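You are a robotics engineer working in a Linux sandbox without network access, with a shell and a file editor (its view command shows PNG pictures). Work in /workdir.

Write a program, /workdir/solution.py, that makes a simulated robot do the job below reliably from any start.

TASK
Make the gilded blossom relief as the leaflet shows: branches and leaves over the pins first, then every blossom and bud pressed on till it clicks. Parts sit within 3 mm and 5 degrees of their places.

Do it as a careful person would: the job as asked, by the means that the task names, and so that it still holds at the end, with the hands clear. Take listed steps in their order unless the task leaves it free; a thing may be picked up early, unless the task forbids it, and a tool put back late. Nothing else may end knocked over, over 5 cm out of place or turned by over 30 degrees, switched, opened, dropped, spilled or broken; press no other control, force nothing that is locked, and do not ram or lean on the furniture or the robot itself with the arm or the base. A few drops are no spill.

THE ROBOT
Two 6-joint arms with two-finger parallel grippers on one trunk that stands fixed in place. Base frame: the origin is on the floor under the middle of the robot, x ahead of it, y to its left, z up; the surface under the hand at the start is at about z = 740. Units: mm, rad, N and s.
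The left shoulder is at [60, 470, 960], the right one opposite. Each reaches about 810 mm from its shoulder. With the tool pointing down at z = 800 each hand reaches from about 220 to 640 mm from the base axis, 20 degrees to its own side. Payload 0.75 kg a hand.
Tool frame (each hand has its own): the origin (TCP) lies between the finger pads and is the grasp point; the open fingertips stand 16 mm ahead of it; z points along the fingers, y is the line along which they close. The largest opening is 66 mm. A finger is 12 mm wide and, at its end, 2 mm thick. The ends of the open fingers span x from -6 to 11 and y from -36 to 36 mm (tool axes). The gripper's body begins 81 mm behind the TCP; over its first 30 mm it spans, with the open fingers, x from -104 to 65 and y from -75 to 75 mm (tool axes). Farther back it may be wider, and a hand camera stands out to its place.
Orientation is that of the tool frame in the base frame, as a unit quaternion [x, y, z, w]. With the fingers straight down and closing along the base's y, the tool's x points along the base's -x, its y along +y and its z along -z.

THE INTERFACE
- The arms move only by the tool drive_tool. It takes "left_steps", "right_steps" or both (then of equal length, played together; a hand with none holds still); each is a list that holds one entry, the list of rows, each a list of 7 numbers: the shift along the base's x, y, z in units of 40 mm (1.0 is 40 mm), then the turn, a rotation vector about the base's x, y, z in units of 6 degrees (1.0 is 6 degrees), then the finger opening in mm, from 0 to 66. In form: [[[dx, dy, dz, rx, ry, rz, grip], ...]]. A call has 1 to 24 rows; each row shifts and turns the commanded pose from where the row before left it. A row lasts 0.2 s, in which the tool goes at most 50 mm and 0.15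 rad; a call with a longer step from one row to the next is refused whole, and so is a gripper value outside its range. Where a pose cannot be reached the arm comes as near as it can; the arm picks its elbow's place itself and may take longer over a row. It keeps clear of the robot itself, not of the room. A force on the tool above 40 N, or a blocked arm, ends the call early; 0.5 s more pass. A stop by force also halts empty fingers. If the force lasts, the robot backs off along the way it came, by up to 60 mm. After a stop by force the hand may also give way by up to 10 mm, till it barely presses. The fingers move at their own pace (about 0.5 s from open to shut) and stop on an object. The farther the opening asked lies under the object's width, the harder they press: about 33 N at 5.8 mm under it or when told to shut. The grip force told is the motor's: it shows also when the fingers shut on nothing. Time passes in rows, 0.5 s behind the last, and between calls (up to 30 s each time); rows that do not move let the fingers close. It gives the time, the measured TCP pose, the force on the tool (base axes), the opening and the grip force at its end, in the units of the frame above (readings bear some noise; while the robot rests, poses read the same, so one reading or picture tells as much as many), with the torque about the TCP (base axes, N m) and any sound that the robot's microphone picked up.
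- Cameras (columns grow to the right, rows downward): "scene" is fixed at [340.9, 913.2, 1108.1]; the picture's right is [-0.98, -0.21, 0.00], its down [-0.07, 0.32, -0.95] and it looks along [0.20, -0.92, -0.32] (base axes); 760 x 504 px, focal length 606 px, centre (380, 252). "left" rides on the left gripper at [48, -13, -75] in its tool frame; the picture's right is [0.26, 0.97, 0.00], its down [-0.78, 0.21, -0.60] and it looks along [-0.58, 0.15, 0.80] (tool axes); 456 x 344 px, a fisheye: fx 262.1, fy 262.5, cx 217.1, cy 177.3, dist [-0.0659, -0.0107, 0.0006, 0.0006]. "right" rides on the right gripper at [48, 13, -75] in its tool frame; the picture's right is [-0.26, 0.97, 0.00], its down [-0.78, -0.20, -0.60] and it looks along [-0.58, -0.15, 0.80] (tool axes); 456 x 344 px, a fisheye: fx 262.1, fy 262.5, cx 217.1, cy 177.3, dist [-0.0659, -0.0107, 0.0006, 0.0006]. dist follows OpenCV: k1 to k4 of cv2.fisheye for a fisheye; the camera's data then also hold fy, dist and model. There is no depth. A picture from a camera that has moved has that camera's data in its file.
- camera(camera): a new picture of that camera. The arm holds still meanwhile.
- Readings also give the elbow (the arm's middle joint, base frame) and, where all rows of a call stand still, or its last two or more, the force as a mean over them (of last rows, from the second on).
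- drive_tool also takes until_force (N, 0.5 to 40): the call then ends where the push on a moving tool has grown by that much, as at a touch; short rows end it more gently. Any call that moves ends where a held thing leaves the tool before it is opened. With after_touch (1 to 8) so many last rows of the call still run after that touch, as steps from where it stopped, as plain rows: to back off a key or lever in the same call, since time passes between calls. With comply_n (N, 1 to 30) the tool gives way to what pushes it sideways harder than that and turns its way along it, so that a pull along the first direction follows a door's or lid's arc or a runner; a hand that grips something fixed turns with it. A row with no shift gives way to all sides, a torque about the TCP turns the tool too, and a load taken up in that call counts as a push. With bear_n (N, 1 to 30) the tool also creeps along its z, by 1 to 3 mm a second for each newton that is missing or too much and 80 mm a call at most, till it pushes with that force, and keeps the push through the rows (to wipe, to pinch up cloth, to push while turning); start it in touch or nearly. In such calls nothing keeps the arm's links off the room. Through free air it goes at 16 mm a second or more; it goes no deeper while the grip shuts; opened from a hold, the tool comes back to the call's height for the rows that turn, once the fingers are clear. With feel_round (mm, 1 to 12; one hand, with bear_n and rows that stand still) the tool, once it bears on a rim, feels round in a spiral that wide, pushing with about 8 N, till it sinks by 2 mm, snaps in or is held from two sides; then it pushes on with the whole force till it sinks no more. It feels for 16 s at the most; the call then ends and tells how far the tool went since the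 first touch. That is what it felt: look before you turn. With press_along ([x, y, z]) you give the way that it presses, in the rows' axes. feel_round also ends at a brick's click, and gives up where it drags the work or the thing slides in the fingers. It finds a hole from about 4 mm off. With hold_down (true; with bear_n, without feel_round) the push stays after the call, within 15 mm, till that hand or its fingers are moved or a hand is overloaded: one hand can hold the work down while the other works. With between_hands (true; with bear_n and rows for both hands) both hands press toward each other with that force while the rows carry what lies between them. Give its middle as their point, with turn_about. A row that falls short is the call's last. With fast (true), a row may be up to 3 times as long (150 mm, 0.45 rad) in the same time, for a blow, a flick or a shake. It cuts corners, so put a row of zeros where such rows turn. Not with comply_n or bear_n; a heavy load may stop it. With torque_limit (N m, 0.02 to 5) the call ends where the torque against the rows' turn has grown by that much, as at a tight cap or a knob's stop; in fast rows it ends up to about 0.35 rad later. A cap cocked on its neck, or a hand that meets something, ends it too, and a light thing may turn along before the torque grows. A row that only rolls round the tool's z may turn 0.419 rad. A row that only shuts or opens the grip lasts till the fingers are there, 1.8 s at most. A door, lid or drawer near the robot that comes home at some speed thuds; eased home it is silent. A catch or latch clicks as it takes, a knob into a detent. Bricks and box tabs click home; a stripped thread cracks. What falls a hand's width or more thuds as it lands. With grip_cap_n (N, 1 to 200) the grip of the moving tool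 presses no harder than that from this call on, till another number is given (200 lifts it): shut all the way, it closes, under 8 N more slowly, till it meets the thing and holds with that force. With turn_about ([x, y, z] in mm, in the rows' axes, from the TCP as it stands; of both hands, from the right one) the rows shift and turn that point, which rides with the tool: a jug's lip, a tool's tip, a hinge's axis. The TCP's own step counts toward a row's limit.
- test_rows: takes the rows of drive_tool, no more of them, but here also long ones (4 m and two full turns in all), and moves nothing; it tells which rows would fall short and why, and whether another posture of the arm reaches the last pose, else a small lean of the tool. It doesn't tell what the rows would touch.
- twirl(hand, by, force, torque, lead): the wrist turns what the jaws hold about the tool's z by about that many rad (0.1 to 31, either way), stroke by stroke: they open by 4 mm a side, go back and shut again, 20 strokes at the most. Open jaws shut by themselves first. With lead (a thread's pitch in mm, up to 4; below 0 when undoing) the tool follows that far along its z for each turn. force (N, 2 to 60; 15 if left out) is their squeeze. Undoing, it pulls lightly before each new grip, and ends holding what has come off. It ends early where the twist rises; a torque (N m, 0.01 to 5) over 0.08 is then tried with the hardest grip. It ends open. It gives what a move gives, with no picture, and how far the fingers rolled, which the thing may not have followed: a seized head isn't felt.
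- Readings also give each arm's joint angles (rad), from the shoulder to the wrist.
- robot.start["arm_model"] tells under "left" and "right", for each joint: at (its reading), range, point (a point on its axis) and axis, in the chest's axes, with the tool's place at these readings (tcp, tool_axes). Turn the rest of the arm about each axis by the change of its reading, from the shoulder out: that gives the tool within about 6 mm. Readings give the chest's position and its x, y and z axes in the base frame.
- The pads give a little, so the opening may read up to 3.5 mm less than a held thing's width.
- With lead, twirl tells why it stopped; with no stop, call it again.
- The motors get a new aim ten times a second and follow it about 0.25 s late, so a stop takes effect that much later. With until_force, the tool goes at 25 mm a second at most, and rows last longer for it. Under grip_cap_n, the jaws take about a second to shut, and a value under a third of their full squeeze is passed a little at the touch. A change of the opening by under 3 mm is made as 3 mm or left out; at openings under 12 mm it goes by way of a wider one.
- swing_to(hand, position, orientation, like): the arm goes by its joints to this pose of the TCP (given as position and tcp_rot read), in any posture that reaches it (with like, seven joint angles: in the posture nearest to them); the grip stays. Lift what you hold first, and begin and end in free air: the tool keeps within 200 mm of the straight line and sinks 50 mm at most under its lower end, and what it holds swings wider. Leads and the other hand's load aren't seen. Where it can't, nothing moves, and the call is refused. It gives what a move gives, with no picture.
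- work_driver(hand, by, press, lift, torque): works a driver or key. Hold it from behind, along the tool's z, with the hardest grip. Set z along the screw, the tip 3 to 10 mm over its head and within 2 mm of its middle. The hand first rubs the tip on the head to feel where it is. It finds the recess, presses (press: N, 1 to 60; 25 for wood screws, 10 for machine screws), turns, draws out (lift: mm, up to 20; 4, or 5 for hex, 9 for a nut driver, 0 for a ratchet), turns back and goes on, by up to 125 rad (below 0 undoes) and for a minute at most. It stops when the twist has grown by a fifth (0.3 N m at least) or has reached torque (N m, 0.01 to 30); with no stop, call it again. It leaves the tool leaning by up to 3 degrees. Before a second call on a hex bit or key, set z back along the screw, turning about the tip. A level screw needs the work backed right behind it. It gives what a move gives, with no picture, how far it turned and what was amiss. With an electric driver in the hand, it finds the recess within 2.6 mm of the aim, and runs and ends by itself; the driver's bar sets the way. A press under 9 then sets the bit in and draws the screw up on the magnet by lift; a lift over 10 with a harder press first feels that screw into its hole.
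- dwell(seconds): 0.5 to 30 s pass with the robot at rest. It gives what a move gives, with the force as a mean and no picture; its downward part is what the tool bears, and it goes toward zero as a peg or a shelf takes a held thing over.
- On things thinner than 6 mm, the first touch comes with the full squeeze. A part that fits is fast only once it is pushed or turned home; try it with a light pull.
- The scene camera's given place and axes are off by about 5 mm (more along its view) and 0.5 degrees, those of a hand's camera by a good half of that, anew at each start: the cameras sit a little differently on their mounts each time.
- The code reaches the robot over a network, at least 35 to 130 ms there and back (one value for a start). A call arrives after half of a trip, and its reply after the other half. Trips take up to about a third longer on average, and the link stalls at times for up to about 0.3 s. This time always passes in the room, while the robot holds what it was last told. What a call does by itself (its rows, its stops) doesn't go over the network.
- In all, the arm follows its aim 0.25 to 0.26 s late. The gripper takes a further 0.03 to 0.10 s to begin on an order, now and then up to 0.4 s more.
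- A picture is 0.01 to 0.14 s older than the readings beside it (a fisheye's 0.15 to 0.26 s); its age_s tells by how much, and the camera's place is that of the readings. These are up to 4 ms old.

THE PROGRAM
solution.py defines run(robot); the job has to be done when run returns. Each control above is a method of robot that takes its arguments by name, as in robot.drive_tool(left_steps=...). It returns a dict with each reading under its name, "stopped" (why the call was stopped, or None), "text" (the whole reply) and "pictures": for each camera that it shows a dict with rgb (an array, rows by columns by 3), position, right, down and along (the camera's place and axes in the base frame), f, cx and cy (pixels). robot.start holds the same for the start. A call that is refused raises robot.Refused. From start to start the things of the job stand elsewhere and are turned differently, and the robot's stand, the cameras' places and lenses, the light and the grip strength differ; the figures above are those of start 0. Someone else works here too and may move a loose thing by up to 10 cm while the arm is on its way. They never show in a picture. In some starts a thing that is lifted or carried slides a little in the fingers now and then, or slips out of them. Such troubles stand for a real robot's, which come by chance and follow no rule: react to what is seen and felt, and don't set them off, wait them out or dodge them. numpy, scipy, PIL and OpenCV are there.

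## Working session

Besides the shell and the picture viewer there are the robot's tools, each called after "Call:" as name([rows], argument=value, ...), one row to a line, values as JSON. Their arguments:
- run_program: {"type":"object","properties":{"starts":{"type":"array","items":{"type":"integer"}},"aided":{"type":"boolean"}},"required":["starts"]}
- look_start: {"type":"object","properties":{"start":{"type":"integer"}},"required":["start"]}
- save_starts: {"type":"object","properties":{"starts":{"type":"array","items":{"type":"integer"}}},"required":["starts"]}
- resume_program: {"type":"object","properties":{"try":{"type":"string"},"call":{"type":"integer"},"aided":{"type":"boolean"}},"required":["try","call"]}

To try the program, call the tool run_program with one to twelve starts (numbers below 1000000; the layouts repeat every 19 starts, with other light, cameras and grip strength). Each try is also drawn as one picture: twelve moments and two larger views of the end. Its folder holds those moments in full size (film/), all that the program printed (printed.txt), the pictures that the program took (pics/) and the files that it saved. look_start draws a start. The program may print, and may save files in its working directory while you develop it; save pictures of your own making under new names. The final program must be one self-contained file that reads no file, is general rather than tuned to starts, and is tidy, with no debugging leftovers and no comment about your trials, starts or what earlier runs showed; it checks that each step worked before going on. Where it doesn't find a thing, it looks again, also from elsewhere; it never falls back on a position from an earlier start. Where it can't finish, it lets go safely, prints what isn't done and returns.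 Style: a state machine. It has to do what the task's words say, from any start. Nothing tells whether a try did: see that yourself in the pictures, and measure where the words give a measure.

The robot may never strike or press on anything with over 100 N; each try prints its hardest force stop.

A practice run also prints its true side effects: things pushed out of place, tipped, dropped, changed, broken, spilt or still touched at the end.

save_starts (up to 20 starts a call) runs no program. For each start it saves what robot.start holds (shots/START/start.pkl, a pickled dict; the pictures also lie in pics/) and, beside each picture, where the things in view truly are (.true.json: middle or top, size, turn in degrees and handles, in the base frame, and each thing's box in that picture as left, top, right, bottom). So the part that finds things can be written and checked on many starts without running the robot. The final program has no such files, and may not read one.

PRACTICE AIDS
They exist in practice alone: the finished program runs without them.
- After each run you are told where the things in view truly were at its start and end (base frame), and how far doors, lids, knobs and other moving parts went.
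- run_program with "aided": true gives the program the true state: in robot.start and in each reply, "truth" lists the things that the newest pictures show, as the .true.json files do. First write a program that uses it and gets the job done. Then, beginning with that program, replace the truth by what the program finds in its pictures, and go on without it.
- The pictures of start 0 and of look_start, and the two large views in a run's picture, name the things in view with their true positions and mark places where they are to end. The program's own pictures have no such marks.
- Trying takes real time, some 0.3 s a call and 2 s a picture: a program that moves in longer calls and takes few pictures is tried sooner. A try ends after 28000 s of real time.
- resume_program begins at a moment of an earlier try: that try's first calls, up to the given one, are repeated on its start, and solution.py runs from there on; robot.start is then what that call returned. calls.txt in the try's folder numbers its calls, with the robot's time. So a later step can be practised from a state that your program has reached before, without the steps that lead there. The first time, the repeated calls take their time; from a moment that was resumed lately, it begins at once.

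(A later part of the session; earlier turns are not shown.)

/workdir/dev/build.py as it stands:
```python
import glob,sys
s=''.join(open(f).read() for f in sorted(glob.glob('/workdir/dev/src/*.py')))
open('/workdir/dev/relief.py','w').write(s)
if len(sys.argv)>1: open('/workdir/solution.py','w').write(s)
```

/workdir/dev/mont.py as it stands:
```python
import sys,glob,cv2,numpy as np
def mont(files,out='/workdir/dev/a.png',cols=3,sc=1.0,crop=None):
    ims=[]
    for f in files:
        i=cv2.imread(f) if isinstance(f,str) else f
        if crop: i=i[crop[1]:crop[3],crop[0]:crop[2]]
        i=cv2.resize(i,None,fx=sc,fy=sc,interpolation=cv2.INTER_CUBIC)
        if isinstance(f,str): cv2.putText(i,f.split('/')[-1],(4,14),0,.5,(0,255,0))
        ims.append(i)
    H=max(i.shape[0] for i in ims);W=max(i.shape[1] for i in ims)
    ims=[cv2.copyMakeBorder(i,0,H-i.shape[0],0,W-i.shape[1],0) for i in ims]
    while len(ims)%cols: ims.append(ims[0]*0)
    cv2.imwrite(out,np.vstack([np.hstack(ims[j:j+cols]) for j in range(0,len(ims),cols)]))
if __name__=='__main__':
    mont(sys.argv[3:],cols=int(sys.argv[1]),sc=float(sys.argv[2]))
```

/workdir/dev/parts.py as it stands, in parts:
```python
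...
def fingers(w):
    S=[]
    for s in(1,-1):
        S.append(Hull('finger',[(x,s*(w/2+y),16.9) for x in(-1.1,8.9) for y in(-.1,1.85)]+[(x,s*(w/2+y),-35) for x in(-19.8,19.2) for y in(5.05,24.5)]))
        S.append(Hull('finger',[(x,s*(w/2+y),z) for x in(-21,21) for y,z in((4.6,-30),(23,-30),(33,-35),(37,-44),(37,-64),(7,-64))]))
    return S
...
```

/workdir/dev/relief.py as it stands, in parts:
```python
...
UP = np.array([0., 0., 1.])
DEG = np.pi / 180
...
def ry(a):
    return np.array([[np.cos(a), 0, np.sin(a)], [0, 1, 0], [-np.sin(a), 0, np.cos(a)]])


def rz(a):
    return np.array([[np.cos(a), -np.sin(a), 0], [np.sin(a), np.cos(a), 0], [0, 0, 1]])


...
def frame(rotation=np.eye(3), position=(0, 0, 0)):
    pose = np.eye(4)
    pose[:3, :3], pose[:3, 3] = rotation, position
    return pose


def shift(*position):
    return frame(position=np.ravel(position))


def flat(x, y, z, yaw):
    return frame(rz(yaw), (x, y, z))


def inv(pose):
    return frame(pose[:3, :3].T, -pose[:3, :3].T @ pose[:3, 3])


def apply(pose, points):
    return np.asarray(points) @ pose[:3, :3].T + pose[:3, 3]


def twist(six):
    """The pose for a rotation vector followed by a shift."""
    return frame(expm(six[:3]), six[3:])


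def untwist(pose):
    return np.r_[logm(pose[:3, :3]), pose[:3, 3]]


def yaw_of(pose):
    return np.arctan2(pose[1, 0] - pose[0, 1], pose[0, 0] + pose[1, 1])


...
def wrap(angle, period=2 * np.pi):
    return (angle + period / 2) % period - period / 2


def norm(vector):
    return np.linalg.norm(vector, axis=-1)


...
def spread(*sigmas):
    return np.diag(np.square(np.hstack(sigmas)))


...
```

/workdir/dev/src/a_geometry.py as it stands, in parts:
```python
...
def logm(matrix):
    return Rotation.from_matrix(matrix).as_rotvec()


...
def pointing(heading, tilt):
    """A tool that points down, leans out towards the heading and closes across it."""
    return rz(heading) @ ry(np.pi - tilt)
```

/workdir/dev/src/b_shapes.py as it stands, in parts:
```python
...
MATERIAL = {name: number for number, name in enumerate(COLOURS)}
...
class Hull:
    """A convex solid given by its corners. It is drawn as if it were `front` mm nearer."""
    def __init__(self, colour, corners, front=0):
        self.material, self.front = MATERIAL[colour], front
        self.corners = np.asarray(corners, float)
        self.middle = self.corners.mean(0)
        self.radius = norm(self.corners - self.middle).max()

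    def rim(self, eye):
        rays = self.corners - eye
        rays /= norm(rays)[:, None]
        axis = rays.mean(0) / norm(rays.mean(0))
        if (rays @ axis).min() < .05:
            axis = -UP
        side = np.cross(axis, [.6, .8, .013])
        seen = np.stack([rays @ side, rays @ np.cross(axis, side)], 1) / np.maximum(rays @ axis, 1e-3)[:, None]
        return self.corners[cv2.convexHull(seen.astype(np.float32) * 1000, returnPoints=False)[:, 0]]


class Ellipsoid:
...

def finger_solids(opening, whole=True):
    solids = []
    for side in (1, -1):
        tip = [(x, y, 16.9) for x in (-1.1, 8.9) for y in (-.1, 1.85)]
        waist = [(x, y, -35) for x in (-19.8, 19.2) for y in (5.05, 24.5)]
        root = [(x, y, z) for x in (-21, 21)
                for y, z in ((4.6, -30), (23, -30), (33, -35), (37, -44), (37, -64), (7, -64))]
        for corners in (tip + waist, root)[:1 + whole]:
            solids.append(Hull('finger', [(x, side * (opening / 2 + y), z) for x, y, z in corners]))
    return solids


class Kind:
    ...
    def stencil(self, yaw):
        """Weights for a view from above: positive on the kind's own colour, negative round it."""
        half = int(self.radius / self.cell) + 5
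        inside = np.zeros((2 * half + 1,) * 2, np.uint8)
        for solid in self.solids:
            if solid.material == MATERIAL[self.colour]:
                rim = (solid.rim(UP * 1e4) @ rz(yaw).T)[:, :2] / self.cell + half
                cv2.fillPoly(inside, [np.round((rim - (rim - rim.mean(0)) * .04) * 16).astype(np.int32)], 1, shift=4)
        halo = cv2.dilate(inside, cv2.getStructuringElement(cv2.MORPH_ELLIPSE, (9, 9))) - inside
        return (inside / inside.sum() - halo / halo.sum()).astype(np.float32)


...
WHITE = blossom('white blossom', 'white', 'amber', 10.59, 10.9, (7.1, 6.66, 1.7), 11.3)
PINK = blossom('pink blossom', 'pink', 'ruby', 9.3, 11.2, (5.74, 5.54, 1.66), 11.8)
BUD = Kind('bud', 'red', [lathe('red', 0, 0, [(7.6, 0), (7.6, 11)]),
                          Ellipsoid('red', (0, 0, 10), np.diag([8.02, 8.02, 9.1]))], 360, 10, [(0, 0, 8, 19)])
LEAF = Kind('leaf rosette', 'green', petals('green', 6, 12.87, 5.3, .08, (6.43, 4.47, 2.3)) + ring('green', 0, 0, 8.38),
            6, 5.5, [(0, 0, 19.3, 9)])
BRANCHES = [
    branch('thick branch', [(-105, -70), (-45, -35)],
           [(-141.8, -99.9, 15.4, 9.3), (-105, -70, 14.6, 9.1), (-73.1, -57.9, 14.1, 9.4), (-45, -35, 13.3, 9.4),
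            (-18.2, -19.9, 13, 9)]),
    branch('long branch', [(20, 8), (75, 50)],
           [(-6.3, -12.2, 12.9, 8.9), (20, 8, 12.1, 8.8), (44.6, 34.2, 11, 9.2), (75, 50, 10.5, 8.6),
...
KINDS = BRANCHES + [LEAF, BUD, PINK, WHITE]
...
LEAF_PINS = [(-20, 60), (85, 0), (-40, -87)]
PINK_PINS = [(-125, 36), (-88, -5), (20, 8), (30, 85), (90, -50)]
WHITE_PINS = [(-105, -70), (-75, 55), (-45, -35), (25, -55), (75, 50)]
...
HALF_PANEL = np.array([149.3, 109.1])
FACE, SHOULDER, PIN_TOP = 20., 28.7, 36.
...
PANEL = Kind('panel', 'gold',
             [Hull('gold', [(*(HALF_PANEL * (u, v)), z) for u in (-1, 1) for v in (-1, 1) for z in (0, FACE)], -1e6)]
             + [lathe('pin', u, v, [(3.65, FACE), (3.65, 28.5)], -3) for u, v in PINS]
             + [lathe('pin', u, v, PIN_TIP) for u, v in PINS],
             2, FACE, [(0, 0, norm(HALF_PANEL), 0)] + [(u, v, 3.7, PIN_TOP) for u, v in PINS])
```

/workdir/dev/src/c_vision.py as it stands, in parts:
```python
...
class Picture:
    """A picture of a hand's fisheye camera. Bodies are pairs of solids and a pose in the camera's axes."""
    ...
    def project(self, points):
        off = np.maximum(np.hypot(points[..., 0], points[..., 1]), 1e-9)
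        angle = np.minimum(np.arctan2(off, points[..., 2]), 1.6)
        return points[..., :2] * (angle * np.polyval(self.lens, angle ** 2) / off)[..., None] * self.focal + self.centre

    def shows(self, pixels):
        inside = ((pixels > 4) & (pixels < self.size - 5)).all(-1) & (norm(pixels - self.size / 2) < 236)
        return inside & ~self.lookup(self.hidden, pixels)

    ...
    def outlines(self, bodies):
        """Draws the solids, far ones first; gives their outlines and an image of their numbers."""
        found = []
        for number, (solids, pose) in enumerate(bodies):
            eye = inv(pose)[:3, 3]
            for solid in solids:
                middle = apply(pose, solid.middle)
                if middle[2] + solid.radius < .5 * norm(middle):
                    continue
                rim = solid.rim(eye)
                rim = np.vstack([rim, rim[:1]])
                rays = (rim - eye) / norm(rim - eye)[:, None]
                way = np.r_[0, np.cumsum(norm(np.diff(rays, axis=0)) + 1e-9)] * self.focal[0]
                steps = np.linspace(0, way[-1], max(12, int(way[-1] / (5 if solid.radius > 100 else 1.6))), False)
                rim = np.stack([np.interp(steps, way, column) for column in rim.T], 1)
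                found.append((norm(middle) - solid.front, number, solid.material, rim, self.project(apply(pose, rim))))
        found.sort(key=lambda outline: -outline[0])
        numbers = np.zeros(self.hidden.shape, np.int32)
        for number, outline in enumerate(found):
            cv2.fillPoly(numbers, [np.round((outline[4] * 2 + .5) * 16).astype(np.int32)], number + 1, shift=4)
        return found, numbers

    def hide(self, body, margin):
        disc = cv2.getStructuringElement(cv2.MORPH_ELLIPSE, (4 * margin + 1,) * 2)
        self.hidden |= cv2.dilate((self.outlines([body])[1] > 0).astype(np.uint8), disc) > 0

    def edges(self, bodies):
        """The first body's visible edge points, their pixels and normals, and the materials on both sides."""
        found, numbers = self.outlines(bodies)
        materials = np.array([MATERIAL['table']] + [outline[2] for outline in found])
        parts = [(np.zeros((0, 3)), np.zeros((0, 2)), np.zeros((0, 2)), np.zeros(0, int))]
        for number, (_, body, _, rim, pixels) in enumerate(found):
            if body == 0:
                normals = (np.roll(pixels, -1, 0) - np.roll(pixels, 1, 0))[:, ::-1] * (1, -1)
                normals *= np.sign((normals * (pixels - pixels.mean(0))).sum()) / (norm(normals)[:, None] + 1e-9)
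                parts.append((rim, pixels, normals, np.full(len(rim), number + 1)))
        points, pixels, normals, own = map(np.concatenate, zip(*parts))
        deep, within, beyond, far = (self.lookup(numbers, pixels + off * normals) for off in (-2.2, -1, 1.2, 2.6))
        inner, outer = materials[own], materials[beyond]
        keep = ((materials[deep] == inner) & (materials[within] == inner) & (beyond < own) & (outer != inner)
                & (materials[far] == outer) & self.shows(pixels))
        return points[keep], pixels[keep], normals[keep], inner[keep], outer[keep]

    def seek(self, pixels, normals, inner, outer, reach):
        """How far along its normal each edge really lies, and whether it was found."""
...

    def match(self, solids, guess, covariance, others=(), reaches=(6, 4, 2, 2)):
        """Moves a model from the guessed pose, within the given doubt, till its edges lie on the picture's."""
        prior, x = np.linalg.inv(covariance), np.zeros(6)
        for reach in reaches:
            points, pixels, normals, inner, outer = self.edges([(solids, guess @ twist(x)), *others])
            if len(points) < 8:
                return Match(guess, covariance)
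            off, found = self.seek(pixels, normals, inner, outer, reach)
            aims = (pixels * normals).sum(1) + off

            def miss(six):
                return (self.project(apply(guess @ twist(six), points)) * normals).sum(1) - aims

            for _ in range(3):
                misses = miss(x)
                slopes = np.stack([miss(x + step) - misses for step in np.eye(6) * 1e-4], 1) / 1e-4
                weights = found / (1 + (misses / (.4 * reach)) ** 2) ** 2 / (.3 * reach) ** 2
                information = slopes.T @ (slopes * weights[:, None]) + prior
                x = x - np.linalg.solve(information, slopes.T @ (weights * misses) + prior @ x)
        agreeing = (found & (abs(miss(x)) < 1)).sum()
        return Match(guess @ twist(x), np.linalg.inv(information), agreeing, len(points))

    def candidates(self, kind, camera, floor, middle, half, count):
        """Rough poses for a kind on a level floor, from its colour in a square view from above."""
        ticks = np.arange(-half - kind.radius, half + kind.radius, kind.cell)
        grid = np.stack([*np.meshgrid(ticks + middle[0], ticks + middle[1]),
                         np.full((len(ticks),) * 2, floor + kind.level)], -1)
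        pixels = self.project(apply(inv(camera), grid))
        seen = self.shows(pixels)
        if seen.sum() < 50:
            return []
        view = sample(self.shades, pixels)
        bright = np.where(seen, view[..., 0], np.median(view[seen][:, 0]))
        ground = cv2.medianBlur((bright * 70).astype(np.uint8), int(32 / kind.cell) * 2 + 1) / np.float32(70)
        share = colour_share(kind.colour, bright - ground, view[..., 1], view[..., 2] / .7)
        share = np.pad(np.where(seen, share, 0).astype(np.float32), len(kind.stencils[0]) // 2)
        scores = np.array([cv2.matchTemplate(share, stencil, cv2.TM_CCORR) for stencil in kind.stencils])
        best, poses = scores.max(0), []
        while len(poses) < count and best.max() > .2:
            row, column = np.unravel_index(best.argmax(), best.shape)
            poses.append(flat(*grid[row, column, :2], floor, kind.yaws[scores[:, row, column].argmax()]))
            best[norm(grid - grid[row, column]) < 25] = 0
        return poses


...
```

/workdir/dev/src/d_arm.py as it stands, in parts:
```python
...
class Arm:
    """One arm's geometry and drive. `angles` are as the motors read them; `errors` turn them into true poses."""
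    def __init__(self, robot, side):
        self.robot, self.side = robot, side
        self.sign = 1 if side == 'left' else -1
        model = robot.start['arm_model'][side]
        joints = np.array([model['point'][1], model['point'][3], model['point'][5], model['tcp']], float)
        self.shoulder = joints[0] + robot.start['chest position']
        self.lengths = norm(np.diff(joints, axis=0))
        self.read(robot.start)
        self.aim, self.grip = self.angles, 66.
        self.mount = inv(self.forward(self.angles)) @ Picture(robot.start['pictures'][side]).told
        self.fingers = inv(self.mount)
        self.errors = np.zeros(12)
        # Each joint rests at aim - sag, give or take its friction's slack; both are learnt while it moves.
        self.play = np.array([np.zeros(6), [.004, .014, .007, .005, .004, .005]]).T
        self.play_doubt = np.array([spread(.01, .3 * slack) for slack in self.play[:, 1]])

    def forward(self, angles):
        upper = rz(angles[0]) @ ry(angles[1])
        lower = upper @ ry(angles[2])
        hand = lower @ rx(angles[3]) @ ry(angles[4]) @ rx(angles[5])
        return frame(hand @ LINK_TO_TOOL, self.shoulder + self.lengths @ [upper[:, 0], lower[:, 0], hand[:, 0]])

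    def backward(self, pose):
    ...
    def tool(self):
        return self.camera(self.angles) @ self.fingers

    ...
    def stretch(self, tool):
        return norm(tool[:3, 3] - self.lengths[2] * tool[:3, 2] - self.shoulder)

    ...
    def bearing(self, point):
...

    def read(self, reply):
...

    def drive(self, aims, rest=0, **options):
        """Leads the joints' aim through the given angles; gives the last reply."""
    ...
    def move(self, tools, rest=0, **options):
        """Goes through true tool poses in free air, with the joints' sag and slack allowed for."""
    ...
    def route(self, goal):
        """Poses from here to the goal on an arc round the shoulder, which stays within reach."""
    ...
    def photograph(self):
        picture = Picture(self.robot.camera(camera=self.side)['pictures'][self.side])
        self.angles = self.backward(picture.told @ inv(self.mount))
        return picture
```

```bash
cd /workdir/dev/src && python3 - <<'EOF'
s=open('d_arm.py').read()
s=s.replace("""        self.fingers = inv(self.mount)
""","""        self.fingers, self.told_mount, self.pictures = inv(self.mount), self.mount, 1
""")
s=s.replace("""        self.angles = self.backward(picture.told @ inv(self.mount))
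""","""        self.pictures += 1
        change = untwist(inv(self.forward(self.angles) @ self.told_mount) @ picture.told)
        if norm(change[3:]) < 2:
            self.told_mount = self.told_mount @ twist(change / self.pictures)
        self.angles = self.backward(picture.told @ inv(self.told_mount))
""")
open('d_arm.py','w').write(s)
s=open('c_vision.py').read()
s=s.replace("""    def match(self, solids, guess, covariance, others=(), reaches=(6, 4, 2, 2)):
        \"\"\"Moves a model from the guessed pose, within the given doubt, till its edges lie on the picture's.\"\"\"
        prior, x = np.linalg.inv(covariance), np.zeros(6)
        for reach in reaches:
""","""    def match(self, solids, guess, covariance, others=(), widest=6):
        \"\"\"Moves a model from the guessed pose, within the given doubt, till its edges lie on the picture's.\"\"\"
        prior, x = np.linalg.inv(covariance), np.zeros(6)
        for reach in [reach for reach in (24, 16, 10, 6, 4, 2, 2) if reach <= widest]:
""")
open('c_vision.py','w').write(s)
EOF
cat > e_scene.py <<'EOF'
# ---------------------------------------------------------------- what is known of the table

class Part:
    """A loose part, with its pose in the base frame."""

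    def __init__(self, kind, pose, weight=0.):
        self.kind, self.pose, self.weight = kind, pose, weight


class Place:
    """Where a part belongs, in the panel's axes, and where the part on it has been seen."""

    def __init__(self, kind, u, v, z):
        self.kind, self.pose, self.filled, self.done = kind, shift(u, v, z), None, False

    def __str__(self):
        return '%s at (%.0f, %.0f)' % (self.kind.name, *self.pose[:2, 3])


class View:
    def __init__(self, arm, picture):
        self.arm, self.picture, self.angles = arm, picture, arm.angles
        self.panel = None

    @property
    def camera(self):
        return self.arm.camera(self.angles)


class Scene:
    """A Kalman filter over both arms' errors and the panel's pose, and a list of the loose parts."""

    PANEL_AT = slice(24, 28)
    ARM_DOUBT = np.r_[[.012] * 3, [.045] * 3, [.007] * 3, [2.5] * 3]
    ARM_NOISE = np.r_[[.0007] * 3, [.0015] * 3, [.0005] * 3, [.15] * 3]

    def __init__(self, arms):
        self.state = np.r_[np.zeros(24), 0, 0, 740, 0]
        self.doubt = spread(self.ARM_DOUBT, self.ARM_DOUBT, 1, 1, 1.5, 1)
        self.share = {arm: slice(12 * n, 12 * n + 12) for n, arm in enumerate(arms)}
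        for arm in arms:
            arm.errors = self.state[self.share[arm]]
        self.panel_known, self.parts = False, []
        self.places = [Place(kind, *kind.middle, FACE) for kind in BRANCHES]
        self.places += [Place(LEAF, u, v, FACE) for u, v in LEAF_PINS]
        self.places += [Place(kind, u, v, SHOULDER) for kind, pins in
                        ((BUD, LEAF_PINS), (PINK, PINK_PINS), (WHITE, WHITE_PINS)) for u, v in pins]

    @property
    def panel(self):
        return flat(*self.state[self.PANEL_AT])

    @property
    def table(self):
        return self.state[26]

    def relief(self, without=None):
        """The panel with what lies on it, as solids in the panel's axes."""
        return PANEL.solids + [solid for place in self.places if place.filled is not None and place is not without
                               for solid in moved(place.kind.solids, place.filled)]

    def loosen_panel(self, distance, angle, pose=None):
        """Allows for the panel having moved, to a given pose if that is known."""
        self.doubt[self.PANEL_AT, self.PANEL_AT] += spread(distance, distance, 0, angle)
        if pose is not None:
            self.state[[24, 25, 27]] = pose[0, 3], pose[1, 3], yaw_of(pose)

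    def view(self, arm, picture):
        """Finds the fingers in a new picture, which tells where the camera sits on the hand, and blots them out."""
        if arm.opening > 60 and not arm.fingers_seen:
            match = picture.match([fingertip for fingertip in finger_tips(arm.opening)], arm.fingers,
                                  spread([.007] * 3, [3] * 3), widest=16)
            arm.fingers, arm.fingers_seen = match.pose, match.score > .4
        picture.hide((finger_solids(arm.opening), arm.fingers), 3)
        return View(arm, picture)

    def forecast(self, view, body):
        """A body's pose in the camera's axes, how it hangs on the state, and the doubt about it."""
        def seen(state):
            return inv(view.arm.camera(view.angles, state[self.share[view.arm]])) @ body(state)

        pose, slopes = seen(self.state), np.zeros((6, 28))
        for k in np.r_[self.share[view.arm], self.PANEL_AT]:
            slopes[:, k] = untwist(inv(pose) @ seen(self.state + 1e-5 * np.eye(28)[k])) / 1e-5
        noise = slopes[:, self.share[view.arm]] * self.ARM_NOISE
        return pose, slopes, slopes @ self.doubt @ slopes.T + noise @ noise.T

    def find_panel(self, view, others=()):
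        """Fits the panel to a view, where it was or else anywhere, and learns from that."""
        def panel(state):
            return flat(*state[self.PANEL_AT])

        solids, picture, match = self.relief(), view.picture, None
        if self.panel_known:
            guess, _, doubt = self.forecast(view, panel)
            pixels = 3 * picture.focal[0] * np.sqrt(np.trace(doubt[3:, 3:]) + 1e4 * doubt[2, 2]) / norm(guess[:3, 3])
            match = picture.match(solids, guess, doubt, others, max(6, pixels))
        if match is None or match.score < .45:
            best = self.seek_panel(view, solids, others)
            if best is None or best.score < (.3 if match is None else max(.45, match.score + .15)):
                return False
            match, self.panel_known = best, True
            self.loosen_panel(100, 1, view.camera @ match.pose)
            guess, _, doubt = self.forecast(view, panel)
        before = self.state.copy()
        for _ in range(2):
            guess, slopes, doubt = self.forecast(view, panel)
            gain = self.doubt @ slopes.T @ np.linalg.inv(doubt)
            self.state[:] = before + gain @ (untwist(inv(guess) @ match.pose) + slopes @ (self.state - before))
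        self.doubt -= gain @ (doubt - match.covariance) @ gain.T
        self.doubt = (self.doubt + self.doubt.T) / 2
        view.panel, view.match = view.camera @ match.pose, match
        return True

    def seek_panel(self, view, solids, others):
        matches = []
        for rough in view.picture.candidates(PANEL, view.camera, self.table, (480, 0), 260, 2):
            for turn in (0, np.pi):
                pose = rough @ frame(rz(turn))
                guess, _, doubt = self.forecast(view, lambda state: shift(0, 0, state[26] - self.table) @ pose)
                matches.append(view.picture.match(solids, guess, doubt + spread(0, 0, 1, 100, 100, 0), others, 24))
        return max(matches, key=lambda match: match.agreeing * match.score, default=None)

    def fit_part(self, view, kind, pose, others=(), lean=.004, widest=10):
        """Fits a part that lies level near the given pose."""
        guess, _, doubt = self.forecast(view, lambda state: shift(0, 0, state[26] - self.table) @ pose)
        turn = .001 if kind is BUD else .15
        return view.picture.match(kind.solids, guess, doubt + spread(lean, lean, turn, 6, 6, .2), others, widest)

    def on_panel(self, point, margin=0.):
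        return (abs(apply(inv(self.panel), point)[..., :2]) < HALF_PANEL + margin).all(-1)

    def find_parts(self, view, middle, half, kinds=KINDS):
        """Updates the list of loose parts from a square of the table; gives those that were seen."""
        picture, camera, found = view.picture, view.camera, []
        panel = [(PANEL.solids[:1], inv(camera) @ self.panel)]
        for kind in kinds:
            for rough in picture.candidates(kind, camera, self.table, middle, half, 2 if kind in BRANCHES else 7):
                distance = norm(rough[:3, 3] - camera[:3, 3])
                if self.on_panel(rough[:3, 3]) or not within_table(rough[:3, 3]) or distance > 480:
                    continue
                match = self.fit_part(view, kind, rough, panel, widest=10 if distance < 220 else 6)
                outline = picture.focal[0] / distance * (330 if kind in BRANCHES else 2 * np.pi * kind.radius) / 1.6
                if match.score > .45 and match.agreeing > .25 * outline:
                    found.append(Part(kind, camera @ match.pose, match.score ** 2 * match.agreeing / outline))
        seen = []
        for part in sorted(found, key=lambda part: -part.weight):
            if not any(overlap(part, other) for other in seen):
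                seen.append(part)
        for old in list(self.parts):
            points = apply(inv(camera) @ old.pose, np.c_[old.kind.discs[:, :2], old.kind.discs[:, 3] / 2])
            plain = (old.kind in kinds and (abs(old.pose[:2, 3] - middle[:2]) < half).all() and norm(points).max() < 330
                     and all(picture.shows(picture.project(points + off)).all() for off in np.vstack([np.eye(3), -np.eye(3)]) * 14))
            if plain or any(overlap(old, part) for part in seen):
                self.parts.remove(old)
        self.parts += seen
        return seen


def moved(solids, pose):
    """Copies of solids at a pose."""
    return [solid.placed(pose) for solid in solids]


def within_table(point):
    return 185 < point[0] < 820 and abs(point[1]) < 680


def discs_of(kind, pose):
    """A thing's covering discs in the base frame: x, y, radius, top."""
    tops = apply(pose, kind.discs[:, [0, 1, 3]])
    return np.c_[tops[:, :2], kind.discs[:, 2], tops[:, 2]]


def overlap(a, b):
    first, second = discs_of(a.kind, a.pose), discs_of(b.kind, b.pose)
    near = norm(first[:, None, :2] - second[None, :, :2]) < .7 * (first[:, None, 2] + second[None, :, 2])
    return max(near.any(0).mean(), near.any(1).mean()) > .3 or (a.kind is b.kind and a.kind in BRANCHES)


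EOF
python3 - <<'EOF'
s=open('b_shapes.py').read()
s=s.replace("""    def rim(self, eye):
        rays = self.corners - eye""","""    def placed(self, pose):
        return Hull(self.colour, apply(pose, self.corners), self.front)

    def rim(self, eye):
        rays = self.corners - eye""")
s=s.replace("""    def rim(self, eye):
        c = np.linalg""","""    def placed(self, pose):
        return Ellipsoid(self.colour, apply(pose, self.middle), pose[:3, :3] @ self.axes, self.front)

    def rim(self, eye):
        c = np.linalg""")
s=s.replace("self.material, self.front = MATERIAL[colour], front","self.colour, self.front = colour, front")
s=s.replace("solid.material == MATERIAL[self.colour]","solid.colour == self.colour")
s=s.replace('''def finger_solids(opening, whole=True):
    solids = []
    for side in (1, -1):
        tip = [(x, y, 16.9) for x in (-1.1, 8.9) for y in (-.1, 1.85)]
        waist = [(x, y, -35) for x in (-19.8, 19.2) for y in (5.05, 24.5)]
        root = [(x, y, z) for x in (-21, 21)
                for y, z in ((4.6, -30), (23, -30), (33, -35), (37, -44), (37, -64), (7, -64))]
        for corners in (tip + waist, root)[:1 + whole]:
            solids.append(Hull('finger', [(x, side * (opening / 2 + y), z) for x, y, z in corners]))
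    return solids
''','''FINGER_TIP = np.array([(x, y, 16.9) for x in (-1.1, 8.9) for y in (-.1, 1.85)])
FINGER_WAIST = np.array([(x, y, -35) for x in (-19.8, 19.2) for y in (5.05, 24.5)])
FINGER_ROOT = np.array([(x, y, z) for x in (-21, 21)
                        for y, z in ((4.6, -30), (23, -30), (33, -35), (37, -44), (37, -64), (7, -64))])


def finger_solids(opening):
    """Both fingers' wedges, then their roots, in the tool's axes."""
    return [Hull('finger', (corners + [0, opening / 2, 0]) * [1, side, 1])
            for corners in (np.vstack([FINGER_TIP, FINGER_WAIST]), FINGER_ROOT) for side in (1, -1)]
''')
open('b_shapes.py','w').write(s)
s=open('c_vision.py').read()
s=s.replace("number, solid.material, rim","number, MATERIAL[solid.colour], rim")
s=s.replace("""& (materials[far] == outer) & self.shows(pixels))
""","""& (materials[far] == outer) & self.shows(pixels)
                & ((inner != MATERIAL['finger']) | (points[:, 2] > -22)))
""")
open('c_vision.py','w').write(s)
s=open('e_scene.py').read()
s=s.replace("[fingertip for fingertip in finger_tips(arm.opening)]","finger_solids(arm.opening)[:2]")
open('e_scene.py','w').write(s)
s=open('d_arm.py').read()
s=s.replace("        self.errors = np.zeros(12)\n","        self.errors, self.fingers_seen = np.zeros(12), False\n")
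open('d_arm.py','w').write(s)
EOF
cd .. && python3 build.py && cat > dbg.py <<'EOF'
from relief import *
from mont import mont
np.set_printoptions(precision=2,suppress=True,linewidth=180)
def draw(pic,bodies,sc=2,text=None):
    im=cv2.resize(pic.rgb[...,::-1],None,fx=sc,fy=sc,interpolation=cv2.INTER_CUBIC)
    for i,b in enumerate(bodies):
        P,uv,n,a,c=pic.edges([b]+bodies[:i]+bodies[i+1:])
        if len(P)==0: continue
        off,ok=pic.seek(uv,n,a,c,2)
        for u,o,g in zip(uv,off,ok):
            cv2.circle(im,tuple(int(round(v)) for v in (u+.5)*sc-.5),0,(0,255,0) if g and abs(o)<1 else (255,255,0) if g else (0,0,255),1)
    if text: cv2.putText(im,text,(4,16),0,.55,(0,255,255),1)
    return im
class Fake:
    def __init__(s,start): s.start=start
EOF
cat > t2.py <<'EOF'
import pickle,time,json,sys
from dbg import *
o=[]
for s in range(19):
    r=Fake(pickle.load(open(f'../shots/{s}/start.pkl','rb'))); arms=[Arm(r,h) for h in('left','right')]; sc=Scene(arms)
    tr=json.load(open(f'../shots/{s}/pics/000_scene.true.json'))['things']
    for a in arms:
        t0=time.time(); pic=Picture(r.start['pictures'][a.side]); v=sc.view(a,pic); t1=time.time(); ok=sc.find_panel(v); t2=time.time()
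        seen=sc.find_parts(v,(500,a.sign*300),300); t3=time.time()
        print(s,a.side,a.fingers_seen,untwist(a.mount@a.fingers)*[57,57,57,1,1,1],ok and round(v.match.score,2),sc.state[[24,25]]-tr[0]['centre'][:2],round(np.degrees(wrap(sc.state[27]))-tr[0]['yaw'],1),' '.join(p.kind.name[:2] for p in seen),np.diff([t0,t1,t2,t3]))
        o.append(draw(pic,[(sc.relief(),inv(v.camera)@(v.panel if ok else sc.panel))]+[(p.kind.solids,inv(v.camera)@p.pose) for p in seen],text=str(s)))
mont(o[:4],cols=2)
EOF
python3 t2.py
```

```text
0 left True [ 0.13 -0.23  0.58  2.9   0.01 -1.89] 0.67 [20.85 25.18] 2.2 th [0.03 0.33 1.85]
0 right True [-0.04  0.05 -0.06 -3.63 -2.    3.37] 0.6 [10.86 10.83] -0.3 bu bu bu wh wh pi wh pi pi pi [0.04 0.06 1.83]
1 left True [ 0.28  0.23 -0.06 -1.26  0.01  5.96] 0.75 [6.71 7.29] 0.8 th [0.03 0.31 1.66]
1 right True [-0.25  0.21  0.07  1.14  3.89 -1.15] 0.82 [0.87 0.56] -1.9 wh wh wh pi wh pi bu [0.02 0.06 1.73]
2 left True [ 0.05  0.19  0.03  0.67 -0.98  1.65] 0.68 [3.9 4.2] 2.4 th [0.03 0.3  1.54]
2 right True [0.11 0.   0.03 3.17 1.67 1.56] 0.79 [-0.43  0.72] 1.0 bu wh wh bu pi wh pi wh pi pi [0.02 0.05 1.64]
3 left True [ 0.07 -0.07 -0.01  1.6  -3.07  2.56] 0.57 [ 2.   -9.24] -0.3  [0.03 0.31 1.52]
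3 right True [-0.01 -0.17 -0.17 -3.34  0.72  2.21] 0.74 [  2.03 -16.43] -1.5 bu wh wh pi wh bu pi pi pi [0.03 0.06 1.78]
4 left True [ 0.36  0.11  0.14 -0.76 -0.03  0.55] 0.84 [ -5.67 -17.85] -3.4 th [0.03 0.32 1.67]
4 right True [-0.2   0.02  0.17 -4.62 -1.37  1.31] 0.94 [ 0.58 -8.17] 0.1 bu bu wh wh pi wh pi pi wh bu pi pi [0.03 0.06 1.76]
5 left True [ 0.39  0.27  0.05  4.34 -1.1  -3.15] 0.78 [4.47 3.11] -0.6 th [0.04 0.33 1.68]
5 right True [-0.11 -0.01  0.06 -3.81  2.98  3.2 ] 0.47 [5.8  8.22] 1.2 bu wh wh wh pi pi [0.03 0.07 1.56]
6 left True [ 0.14 -0.06 -0.27 -1.32 -0.31  0.8 ] 0.79 [ -0.63 -10.14] -2.3  [0.03 0.32 1.49]
6 right True [-0.37  0.25 -0.02  3.67  3.32  1.45] 0.84 [ 0.99 -7.19] -2.2 bu bu wh wh pi pi wh pi wh pi wh pi [0.03 0.06 1.69]
7 left True [ 0.09 -0.01  0.39 -2.93 -2.6   1.83] 0.85 [  4.52 -12.08] -2.6  [0.03 0.31 1.48]
7 right True [ 0.15 -0.3  -0.42  0.53 -1.54 -6.02] 0.69 [ 5.73 -6.09] -1.1 bu wh wh wh wh pi bu pi pi pi pi [0.03 0.06 1.76]
8 left True [ 0.06  0.09  0.19 -1.71 -0.32  1.12] 0.91 [14.35 23.08] 4.6 th [0.03 0.29 1.51]
8 right True [-0.29 -0.06 -0.06  3.57  0.69 -2.68] 0.85 [1.79 0.22] -0.9 bu bu wh pi pi wh pi pi pi [0.03 0.04 1.8 ]
9 left True [ 0.11  0.14  0.26 -2.16 -0.13  3.51] 0.89 [12.28  0.05] -2.5 th [0.03 0.34 1.68]
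9 right True [-0.11  0.01 -0.11 -3.42  1.43  2.07] 0.54 [-24.42  10.34] 4.3 bu bu wh wh pi wh pi pi pi bu [0.03 0.37 1.85]
10 left True [ 0.07  0.08 -0.22  4.96  1.38 -6.9 ] 0.9 [-1.5   0.32] -0.9 th [0.03 0.33 1.77]
10 right True [-0.01 -0.13 -0.2  -0.52 -0.5  -0.82] 0.98 [-3.15  2.28] 0.8 bu wh wh wh wh pi pi bu pi pi bu [0.03 0.07 1.81]
11 left True [ 0.09  0.26  0.32 -2.31 -0.17  1.36] False [-559.   -9.] 88.0 be [0.03 0.32 1.58]
11 right True [ 0.06  0.09 -0.28 -1.65 -4.47 -1.59] False [-559.   -9.] 88.0 bu bu bu wh wh pi pi wh pi pi pi [0.03 0.29 1.78]
12 left True [ 0.17 -0.15 -0.03  1.21  0.04 -3.01] False [-542.  -21.] 92.0 th [0.03 0.31 1.67]
12 right True [-0.09  0.15 -0.23 -0.83 -0.51  0.14] 0.77 [-28.34   7.36] 4.5 bu bu wh wh wh pi pi pi [0.03 0.32 1.71]
13 left True [ 0.   -0.01  0.09  2.43 -1.97 -0.62] False [-532.  -11.] 87.0 th [0.03 0.32 1.6 ]
13 right True [-0.02 -0.07 -0.03  0.    1.61 -4.71] False [-532.  -11.] 87.0 bu wh pi wh pi pi bu [0.03 0.3  1.59]
14 left True [ 0.22 -0.33 -0.14 -2.96 -4.25 -2.79] 0.82 [11.25  2.65] 1.3  [0.03 0.32 1.48]
14 right True [-0.13  0.08 -0.28 -0.89  1.15 -0.68] 0.63 [7.36 0.9 ] 0.8 wh wh wh bu pi pi pi [0.03 0.06 1.55]
15 left True [ 0.24  0.05  0.15  1.28 -0.63 -1.8 ] 0.83 [ 9.1  11.44] 2.0 th [0.02 0.3  1.55]
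15 right True [-0.11  0.04  0.19 -3.59  0.53 -0.27] 0.71 [9.31 6.72] 1.1 bu bu bu wh wh wh pi pi pi wh pi [0.03 0.07 1.7 ]
16 left True [ 0.22  0.33  0.14  1.02 -1.    2.1 ] 0.77 [-2.95  3.28] -0.5 th [0.03 0.31 1.53]
16 right True [-0.05 -0.01  0.03 -0.77 -1.09  0.54] 0.81 [-2.78  0.12] -0.7 bu wh wh pi wh pi pi pi pi [0.03 0.06 1.58]
17 left True [ 0.31 -0.35  0.13 -1.76 -0.1   2.89] False [-554.  -19.] 85.0 th [0.03 0.33 1.62]
17 right True [ 0.08  0.04  0.01 -0.39 -2.84  2.42] False [-554.  -19.] 85.0 bu bu wh wh pi wh pi wh pi wh pi pi [0.03 0.06 1.75]
18 left True [ 0.06 -0.15  0.4  -1.93  1.9   2.99] 0.84 [-2.4  -7.17] -4.0  [0.03 0.32 1.44]
18 right True [ 0.18  0.08 -0.48 -1.07 -2.62  3.02] 0.83 [ 0.02 -7.7 ] -2.3 bu bu pi wh wh pi wh pi pi [0.03 0.06 1.61]
```

```bash
cd /workdir/dev && sed -i 's/for s in range(19):/for s in (0,11,12,13,17):/; s/mont(o\[:4\],cols=2)/mont([o[i] for i in (0,1,2,4,6,8)],cols=2,sc=.85)/' t2.py && python3 t2.py >/dev/null
```

```text
(no output)
```

View /workdir/dev/a.png

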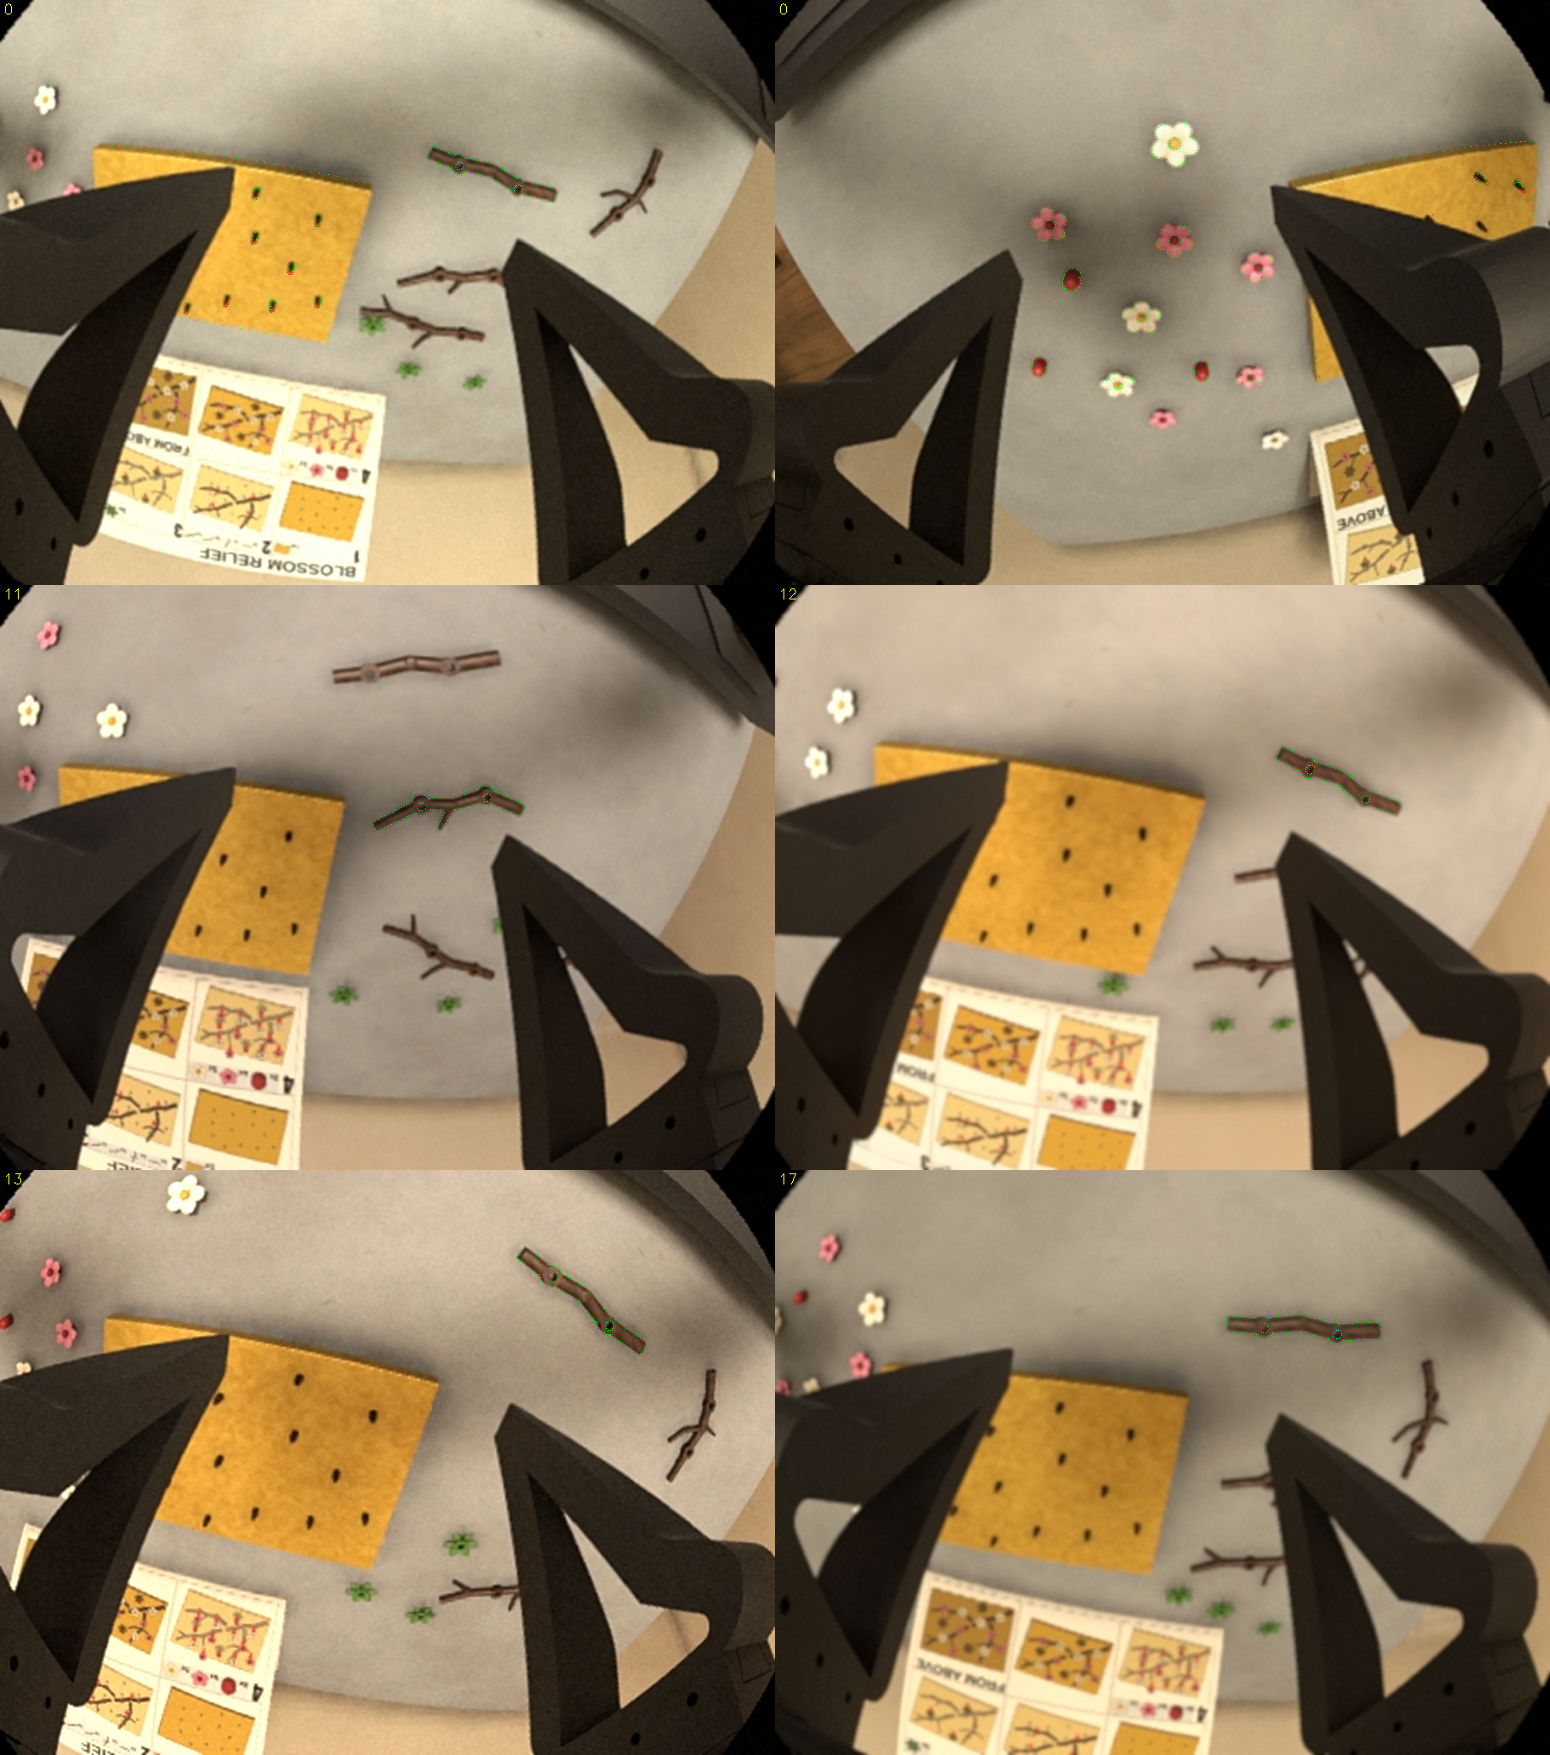

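```bash
cd /workdir/dev && python3 - <<'EOF'
s=open('src/c_vision.py').read()
s=s.replace("share = np.pad(np.where(seen, share, 0).astype(np.float32), len(kind.stencils[0]) // 2)","share = np.pad(np.where(seen, share, .4).astype(np.float32), len(kind.stencils[0]) // 2, 'edge')")
open('src/c_vision.py','w').write(s)
EOF
python3 build.py; python3 t2.py | cut -c1-150
cat > rec.py <<'EOF'
"""dev only: wraps the robot, records everything"""
import pickle,time,numpy as np
class Rec:
    def __init__(s,robot):
        s.robot=robot; s.start=robot.start; s.Refused=robot.Refused; s.log=[('start',None,robot.start)]; s.last=robot.start; s.n=0; s.truth=robot.start.get('truth')
    def __getattr__(s,name):
        f=getattr(s.robot,name)
        def call(**k):
            r=f(**k); s.n+=1; s.log.append((name,k,r)); s.truth=r.get('truth') or s.truth
            if 'clock' in r: s.last=r
            extra=[l for l in r['text'].split('\n') if not l.startswith(('clock','left_','right_','chest','left joints','right joints'))]
            if name!='camera' and (extra or r['stopped']): print('   #%d'%s.n,name,r['stopped'],extra)
            return r
        return call
    def save(s): pickle.dump(s.log,open('log.pkl','wb'))
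EOF
cat > ex.py <<'EOF'
from dbg import *
from rec import Rec
class Ex:
    def __init__(s,robot):
        s.r=Rec(robot); s.L,s.R=s.arms=[Arm(s.r,h) for h in('left','right')]; s.sc=Scene(s.arms); s.k=0
        for a in s.arms: s.sc.find_panel(s.sc.view(a,Picture(robot.start['pictures'][a.side])))
    def shot(s,v,bodies,text=''):
        s.k+=1; cv2.imwrite('v%02d.png'%s.k,draw(v.picture,bodies,text='%d %s'%(s.k,text)))
    def look(s,a,held=None,panel=True,tag=''):
        v=s.sc.view(a,a.photograph()); B=[]; v.held=None
        if held:
            kind,G=held; m=v.picture.match(kind.solids,a.fingers@G,spread(.08,.08,.1 if kind is not BUD else .001,3,3,2),widest=10)
            v.held=inv(a.fingers)@m.pose; B.append((kind.solids,m.pose)); u=untwist(inv(G)@v.held)
            print(' held',round(m.score,2),m.agreeing,'d',np.degrees(u[:3]),u[3:],'sd',np.sqrt(np.diag(m.covariance))*[57,57,57,1,1,1])
        if panel:
            old=s.sc.panel
            if s.sc.find_panel(v,B):
                B.append((s.sc.relief(),inv(v.camera)@v.panel)); u=untwist(inv(s.sc.panel)@v.panel)
                print(' panel',round(v.match.score,2),v.match.agreeing,'local',np.degrees(u[:3]),u[3:],s.sc.state[24:]*[1,1,1,57.3],np.degrees(a.errors[:6]))
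            else: print(' panel not seen')
        s.shot(v,B,tag); return v
    def go(s,a,T,tol=1.5,n=1,tag='go'):
        for i in range(n):
            a.move(a.route(T),rest=1); m=a.miss(T); u=untwist(inv(T)@a.tool())
            print(' ',tag,s.r.n,'miss',m,np.degrees(u[:3]),'F',a.force,'w',a.opening)
            if norm(m)<tol: break
    def at(s,a,p,heading=None,tilt=0):
        return frame(pointing(a.bearing(p) if heading is None else heading*DEG,tilt*DEG),p)
    def grip(s,a,w,**k):
        a.grip=w; r=a.drive([],rest=1,**k); print('  grip',s.r.n,a.opening,r[a.side+'_grip_force'])
    def calibrate(s,a):
        P=s.sc.panel[:3,3]
        for dx,dy,z,dh,t in ((-60,140,950,30,0),(-40,90,860,-25,20),(-90,60,850,35,10),(-10,130,850,0,25)):
            p=np.array([P[0]+dx,P[1]+a.sign*dy,z]); T=frame(pointing(a.bearing(p)+a.sign*dh*DEG,t*DEG),p)
            while a.stretch(T)>580: T[:2,3]+=(a.shoulder-T[:3,3])[:2]*.01
            s.go(a,T); s.look(a)
    def survey(s,a):
        for x,y in ((330,330),(500,330),(560,420)):
            s.go(a,s.at(a,(x,a.sign*y,950),0)); v=s.look(a); seen=s.sc.find_parts(v,(x+80,a.sign*y),260); print([p.kind.name[:2] for p in seen])
    def park(s,a): s.go(a,s.at(a,(300,a.sign*560,960)))
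EOF
cat > ../solution.py <<'EOF'
import sys; sys.path.insert(0,'/workdir/dev')
from ex import *
def run(robot):
    x=Ex(robot); sc=x.sc; a=x.R
    try:
        x.park(x.L); x.calibrate(a); x.survey(a)
        for p in sc.parts: print(p.kind.name,p.pose[:3,3],np.degrees(yaw_of(p.pose)))
        for kind,uv in ((PINK,(90,-50)),(WHITE,(25,-55)),(BUD,(85,0))):
            part=min([p for p in sc.parts if p.kind is kind],key=lambda p:norm(p.pose[:3,3]-a.shoulder))
            def grasp(pose):
                b=a.bearing(pose[:3,3]); hd=b+wrap(yaw_of(pose)+np.pi/2-b,kind.period/2)
                R=pointing(hd,0); return frame(R,apply(pose,[0,0,11 if kind is not BUD else 8])-R@[3.9,0,16.9-(8 if kind is not BUD else 5)])
            T=grasp(part.pose); a.grip=66; x.go(a,shift(0,0,45)@T,n=1); v=x.look(a,panel=False)
            m=sc.fit_part(v,kind,part.pose); pose=v.camera@m.pose; print('refit',m.score,pose[:3,3]-part.pose[:3,3]); x.shot(v,[(kind.solids,m.pose)])
            T=grasp(pose); a.grip=2*kind.radius+12; x.go(a,shift(0,0,15)@T,n=2); x.go(a,T,n=3,tol=1); x.grip(a,0); G=inv(a.tool())@pose
            x.go(a,shift(0,0,60)@T); G=x.look(a,(kind,G),panel=False).held
            place=shift(*uv,0)
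            def goal(panel,z):
                g=panel@place@shift(0,0,z); b=a.bearing(g[:3,3]); hand=yaw_of(frame(inv(G)[:3,:3]@ry(np.pi)))
                k=np.round(wrap(b-yaw_of(g)-hand)/kind.period); return g@frame(rz(k*kind.period))@inv(G)
            T=goal(sc.panel,56); x.go(a,shift(*(rz(a.bearing(T[:3,3]))[:,0]*20))@T,n=2); v=x.look(a,(kind,G)); G=v.held
            x.go(a,goal(v.panel,40),n=4,tol=.7); v=x.look(a,(kind,G)); G=v.held; P=v.panel
            x.go(a,goal(P,39),n=4,tol=.6)
            for z in (35,31,27): x.go(a,goal(P,z),tag='down%d'%z)
            for k in range(8):
                a.drive([a.backward(shift(0,0,-6)@a.forward(a.aim))],rest=2)
                print('  push',x.r.n,apply(inv(P@place)@a.tool()@G,[0,0,0]),np.degrees(logm((inv(P)@a.tool()@G)[:3,:3]))[:2],'F',a.force,'lag',(a.aim-a.angles-a.play[:,0])*1000,a.opening)
                if k in (0,7): v=x.look(a,(kind,G),tag='push'); print('  seen',apply(inv(v.panel@place)@a.tool()@v.held,[0,0,0]))
            a.move([shift(0,0,1)@a.tool()]); x.grip(a,2*kind.radius+10); x.go(a,shift(*(rz(a.bearing(T[:3,3]))[:,0]*15+UP*35))@a.tool()); x.grip(a,66)
            v=x.look(a); m=v.picture.match(kind.solids,inv(v.camera)@v.panel@inv(P)@goal(P,31)@G,spread(.1,.1,.1 if kind is not BUD else .001,2,2,5),[(sc.relief(),inv(v.camera)@v.panel)],10)
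            print('result',m.score,untwist(inv(v.panel@place)@v.camera@m.pose)*[57,57,57,1,1,1]); x.shot(v,[(kind.solids,m.pose)])
            x.go(a,shift(0,0,30)@a.tool())
        print(a.play*1000)
    finally: x.r.save()
EOF
```

```text
0 left True [ 0.13 -0.23  0.58  2.9   0.01 -1.89] 0.67 [20.85 25.18] 2.2 th [0.03 0.29 1.59]
0 right True [-0.04  0.05 -0.06 -3.63 -2.    3.37] 0.6 [10.86 10.83] -0.3 bu bu bu wh wh pi wh pi pi pi [0.03 0.06 1.71]
11 left True [ 0.09  0.26  0.32 -2.31 -0.17  1.36] False [-559.   -9.] 88.0 be [0.03 0.31 1.57]
11 right True [ 0.06  0.09 -0.28 -1.65 -4.47 -1.59] 0.85 [-26.62  13.5 ] 3.5 bu bu wh bu wh pi pi wh pi pi pi [0.03 0.31 1.79]
12 left True [ 0.17 -0.15 -0.03  1.21  0.04 -3.01] 0.63 [11.12 12.4 ] 2.9 th [0.03 0.32 1.73]
12 right True [-0.09  0.15 -0.23 -0.83 -0.51  0.14] 0.77 [-27.91   7.44] 4.5 bu bu wh wh wh pi pi pi [0.03 0.37 1.62]
13 left True [ 0.   -0.01  0.09  2.43 -1.97 -0.62] False [-532.  -11.] 87.0 th [0.03 0.33 1.6 ]
13 right True [-0.02 -0.07 -0.03  0.    1.61 -4.71] False [-532.  -11.] 87.0 bu wh pi wh pi pi bu [0.03 0.29 1.64]
17 left True [ 0.31 -0.35  0.13 -1.76 -0.1   2.89] False [-554.  -19.] 85.0 th [0.03 0.32 1.56]
17 right True [ 0.08  0.04  0.01 -0.39 -2.84  2.42] 0.92 [ 16.83 -14.63] 175.2 bu bu wh wh pi wh pi pi pi pi [0.03 0.28 1.68]
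```

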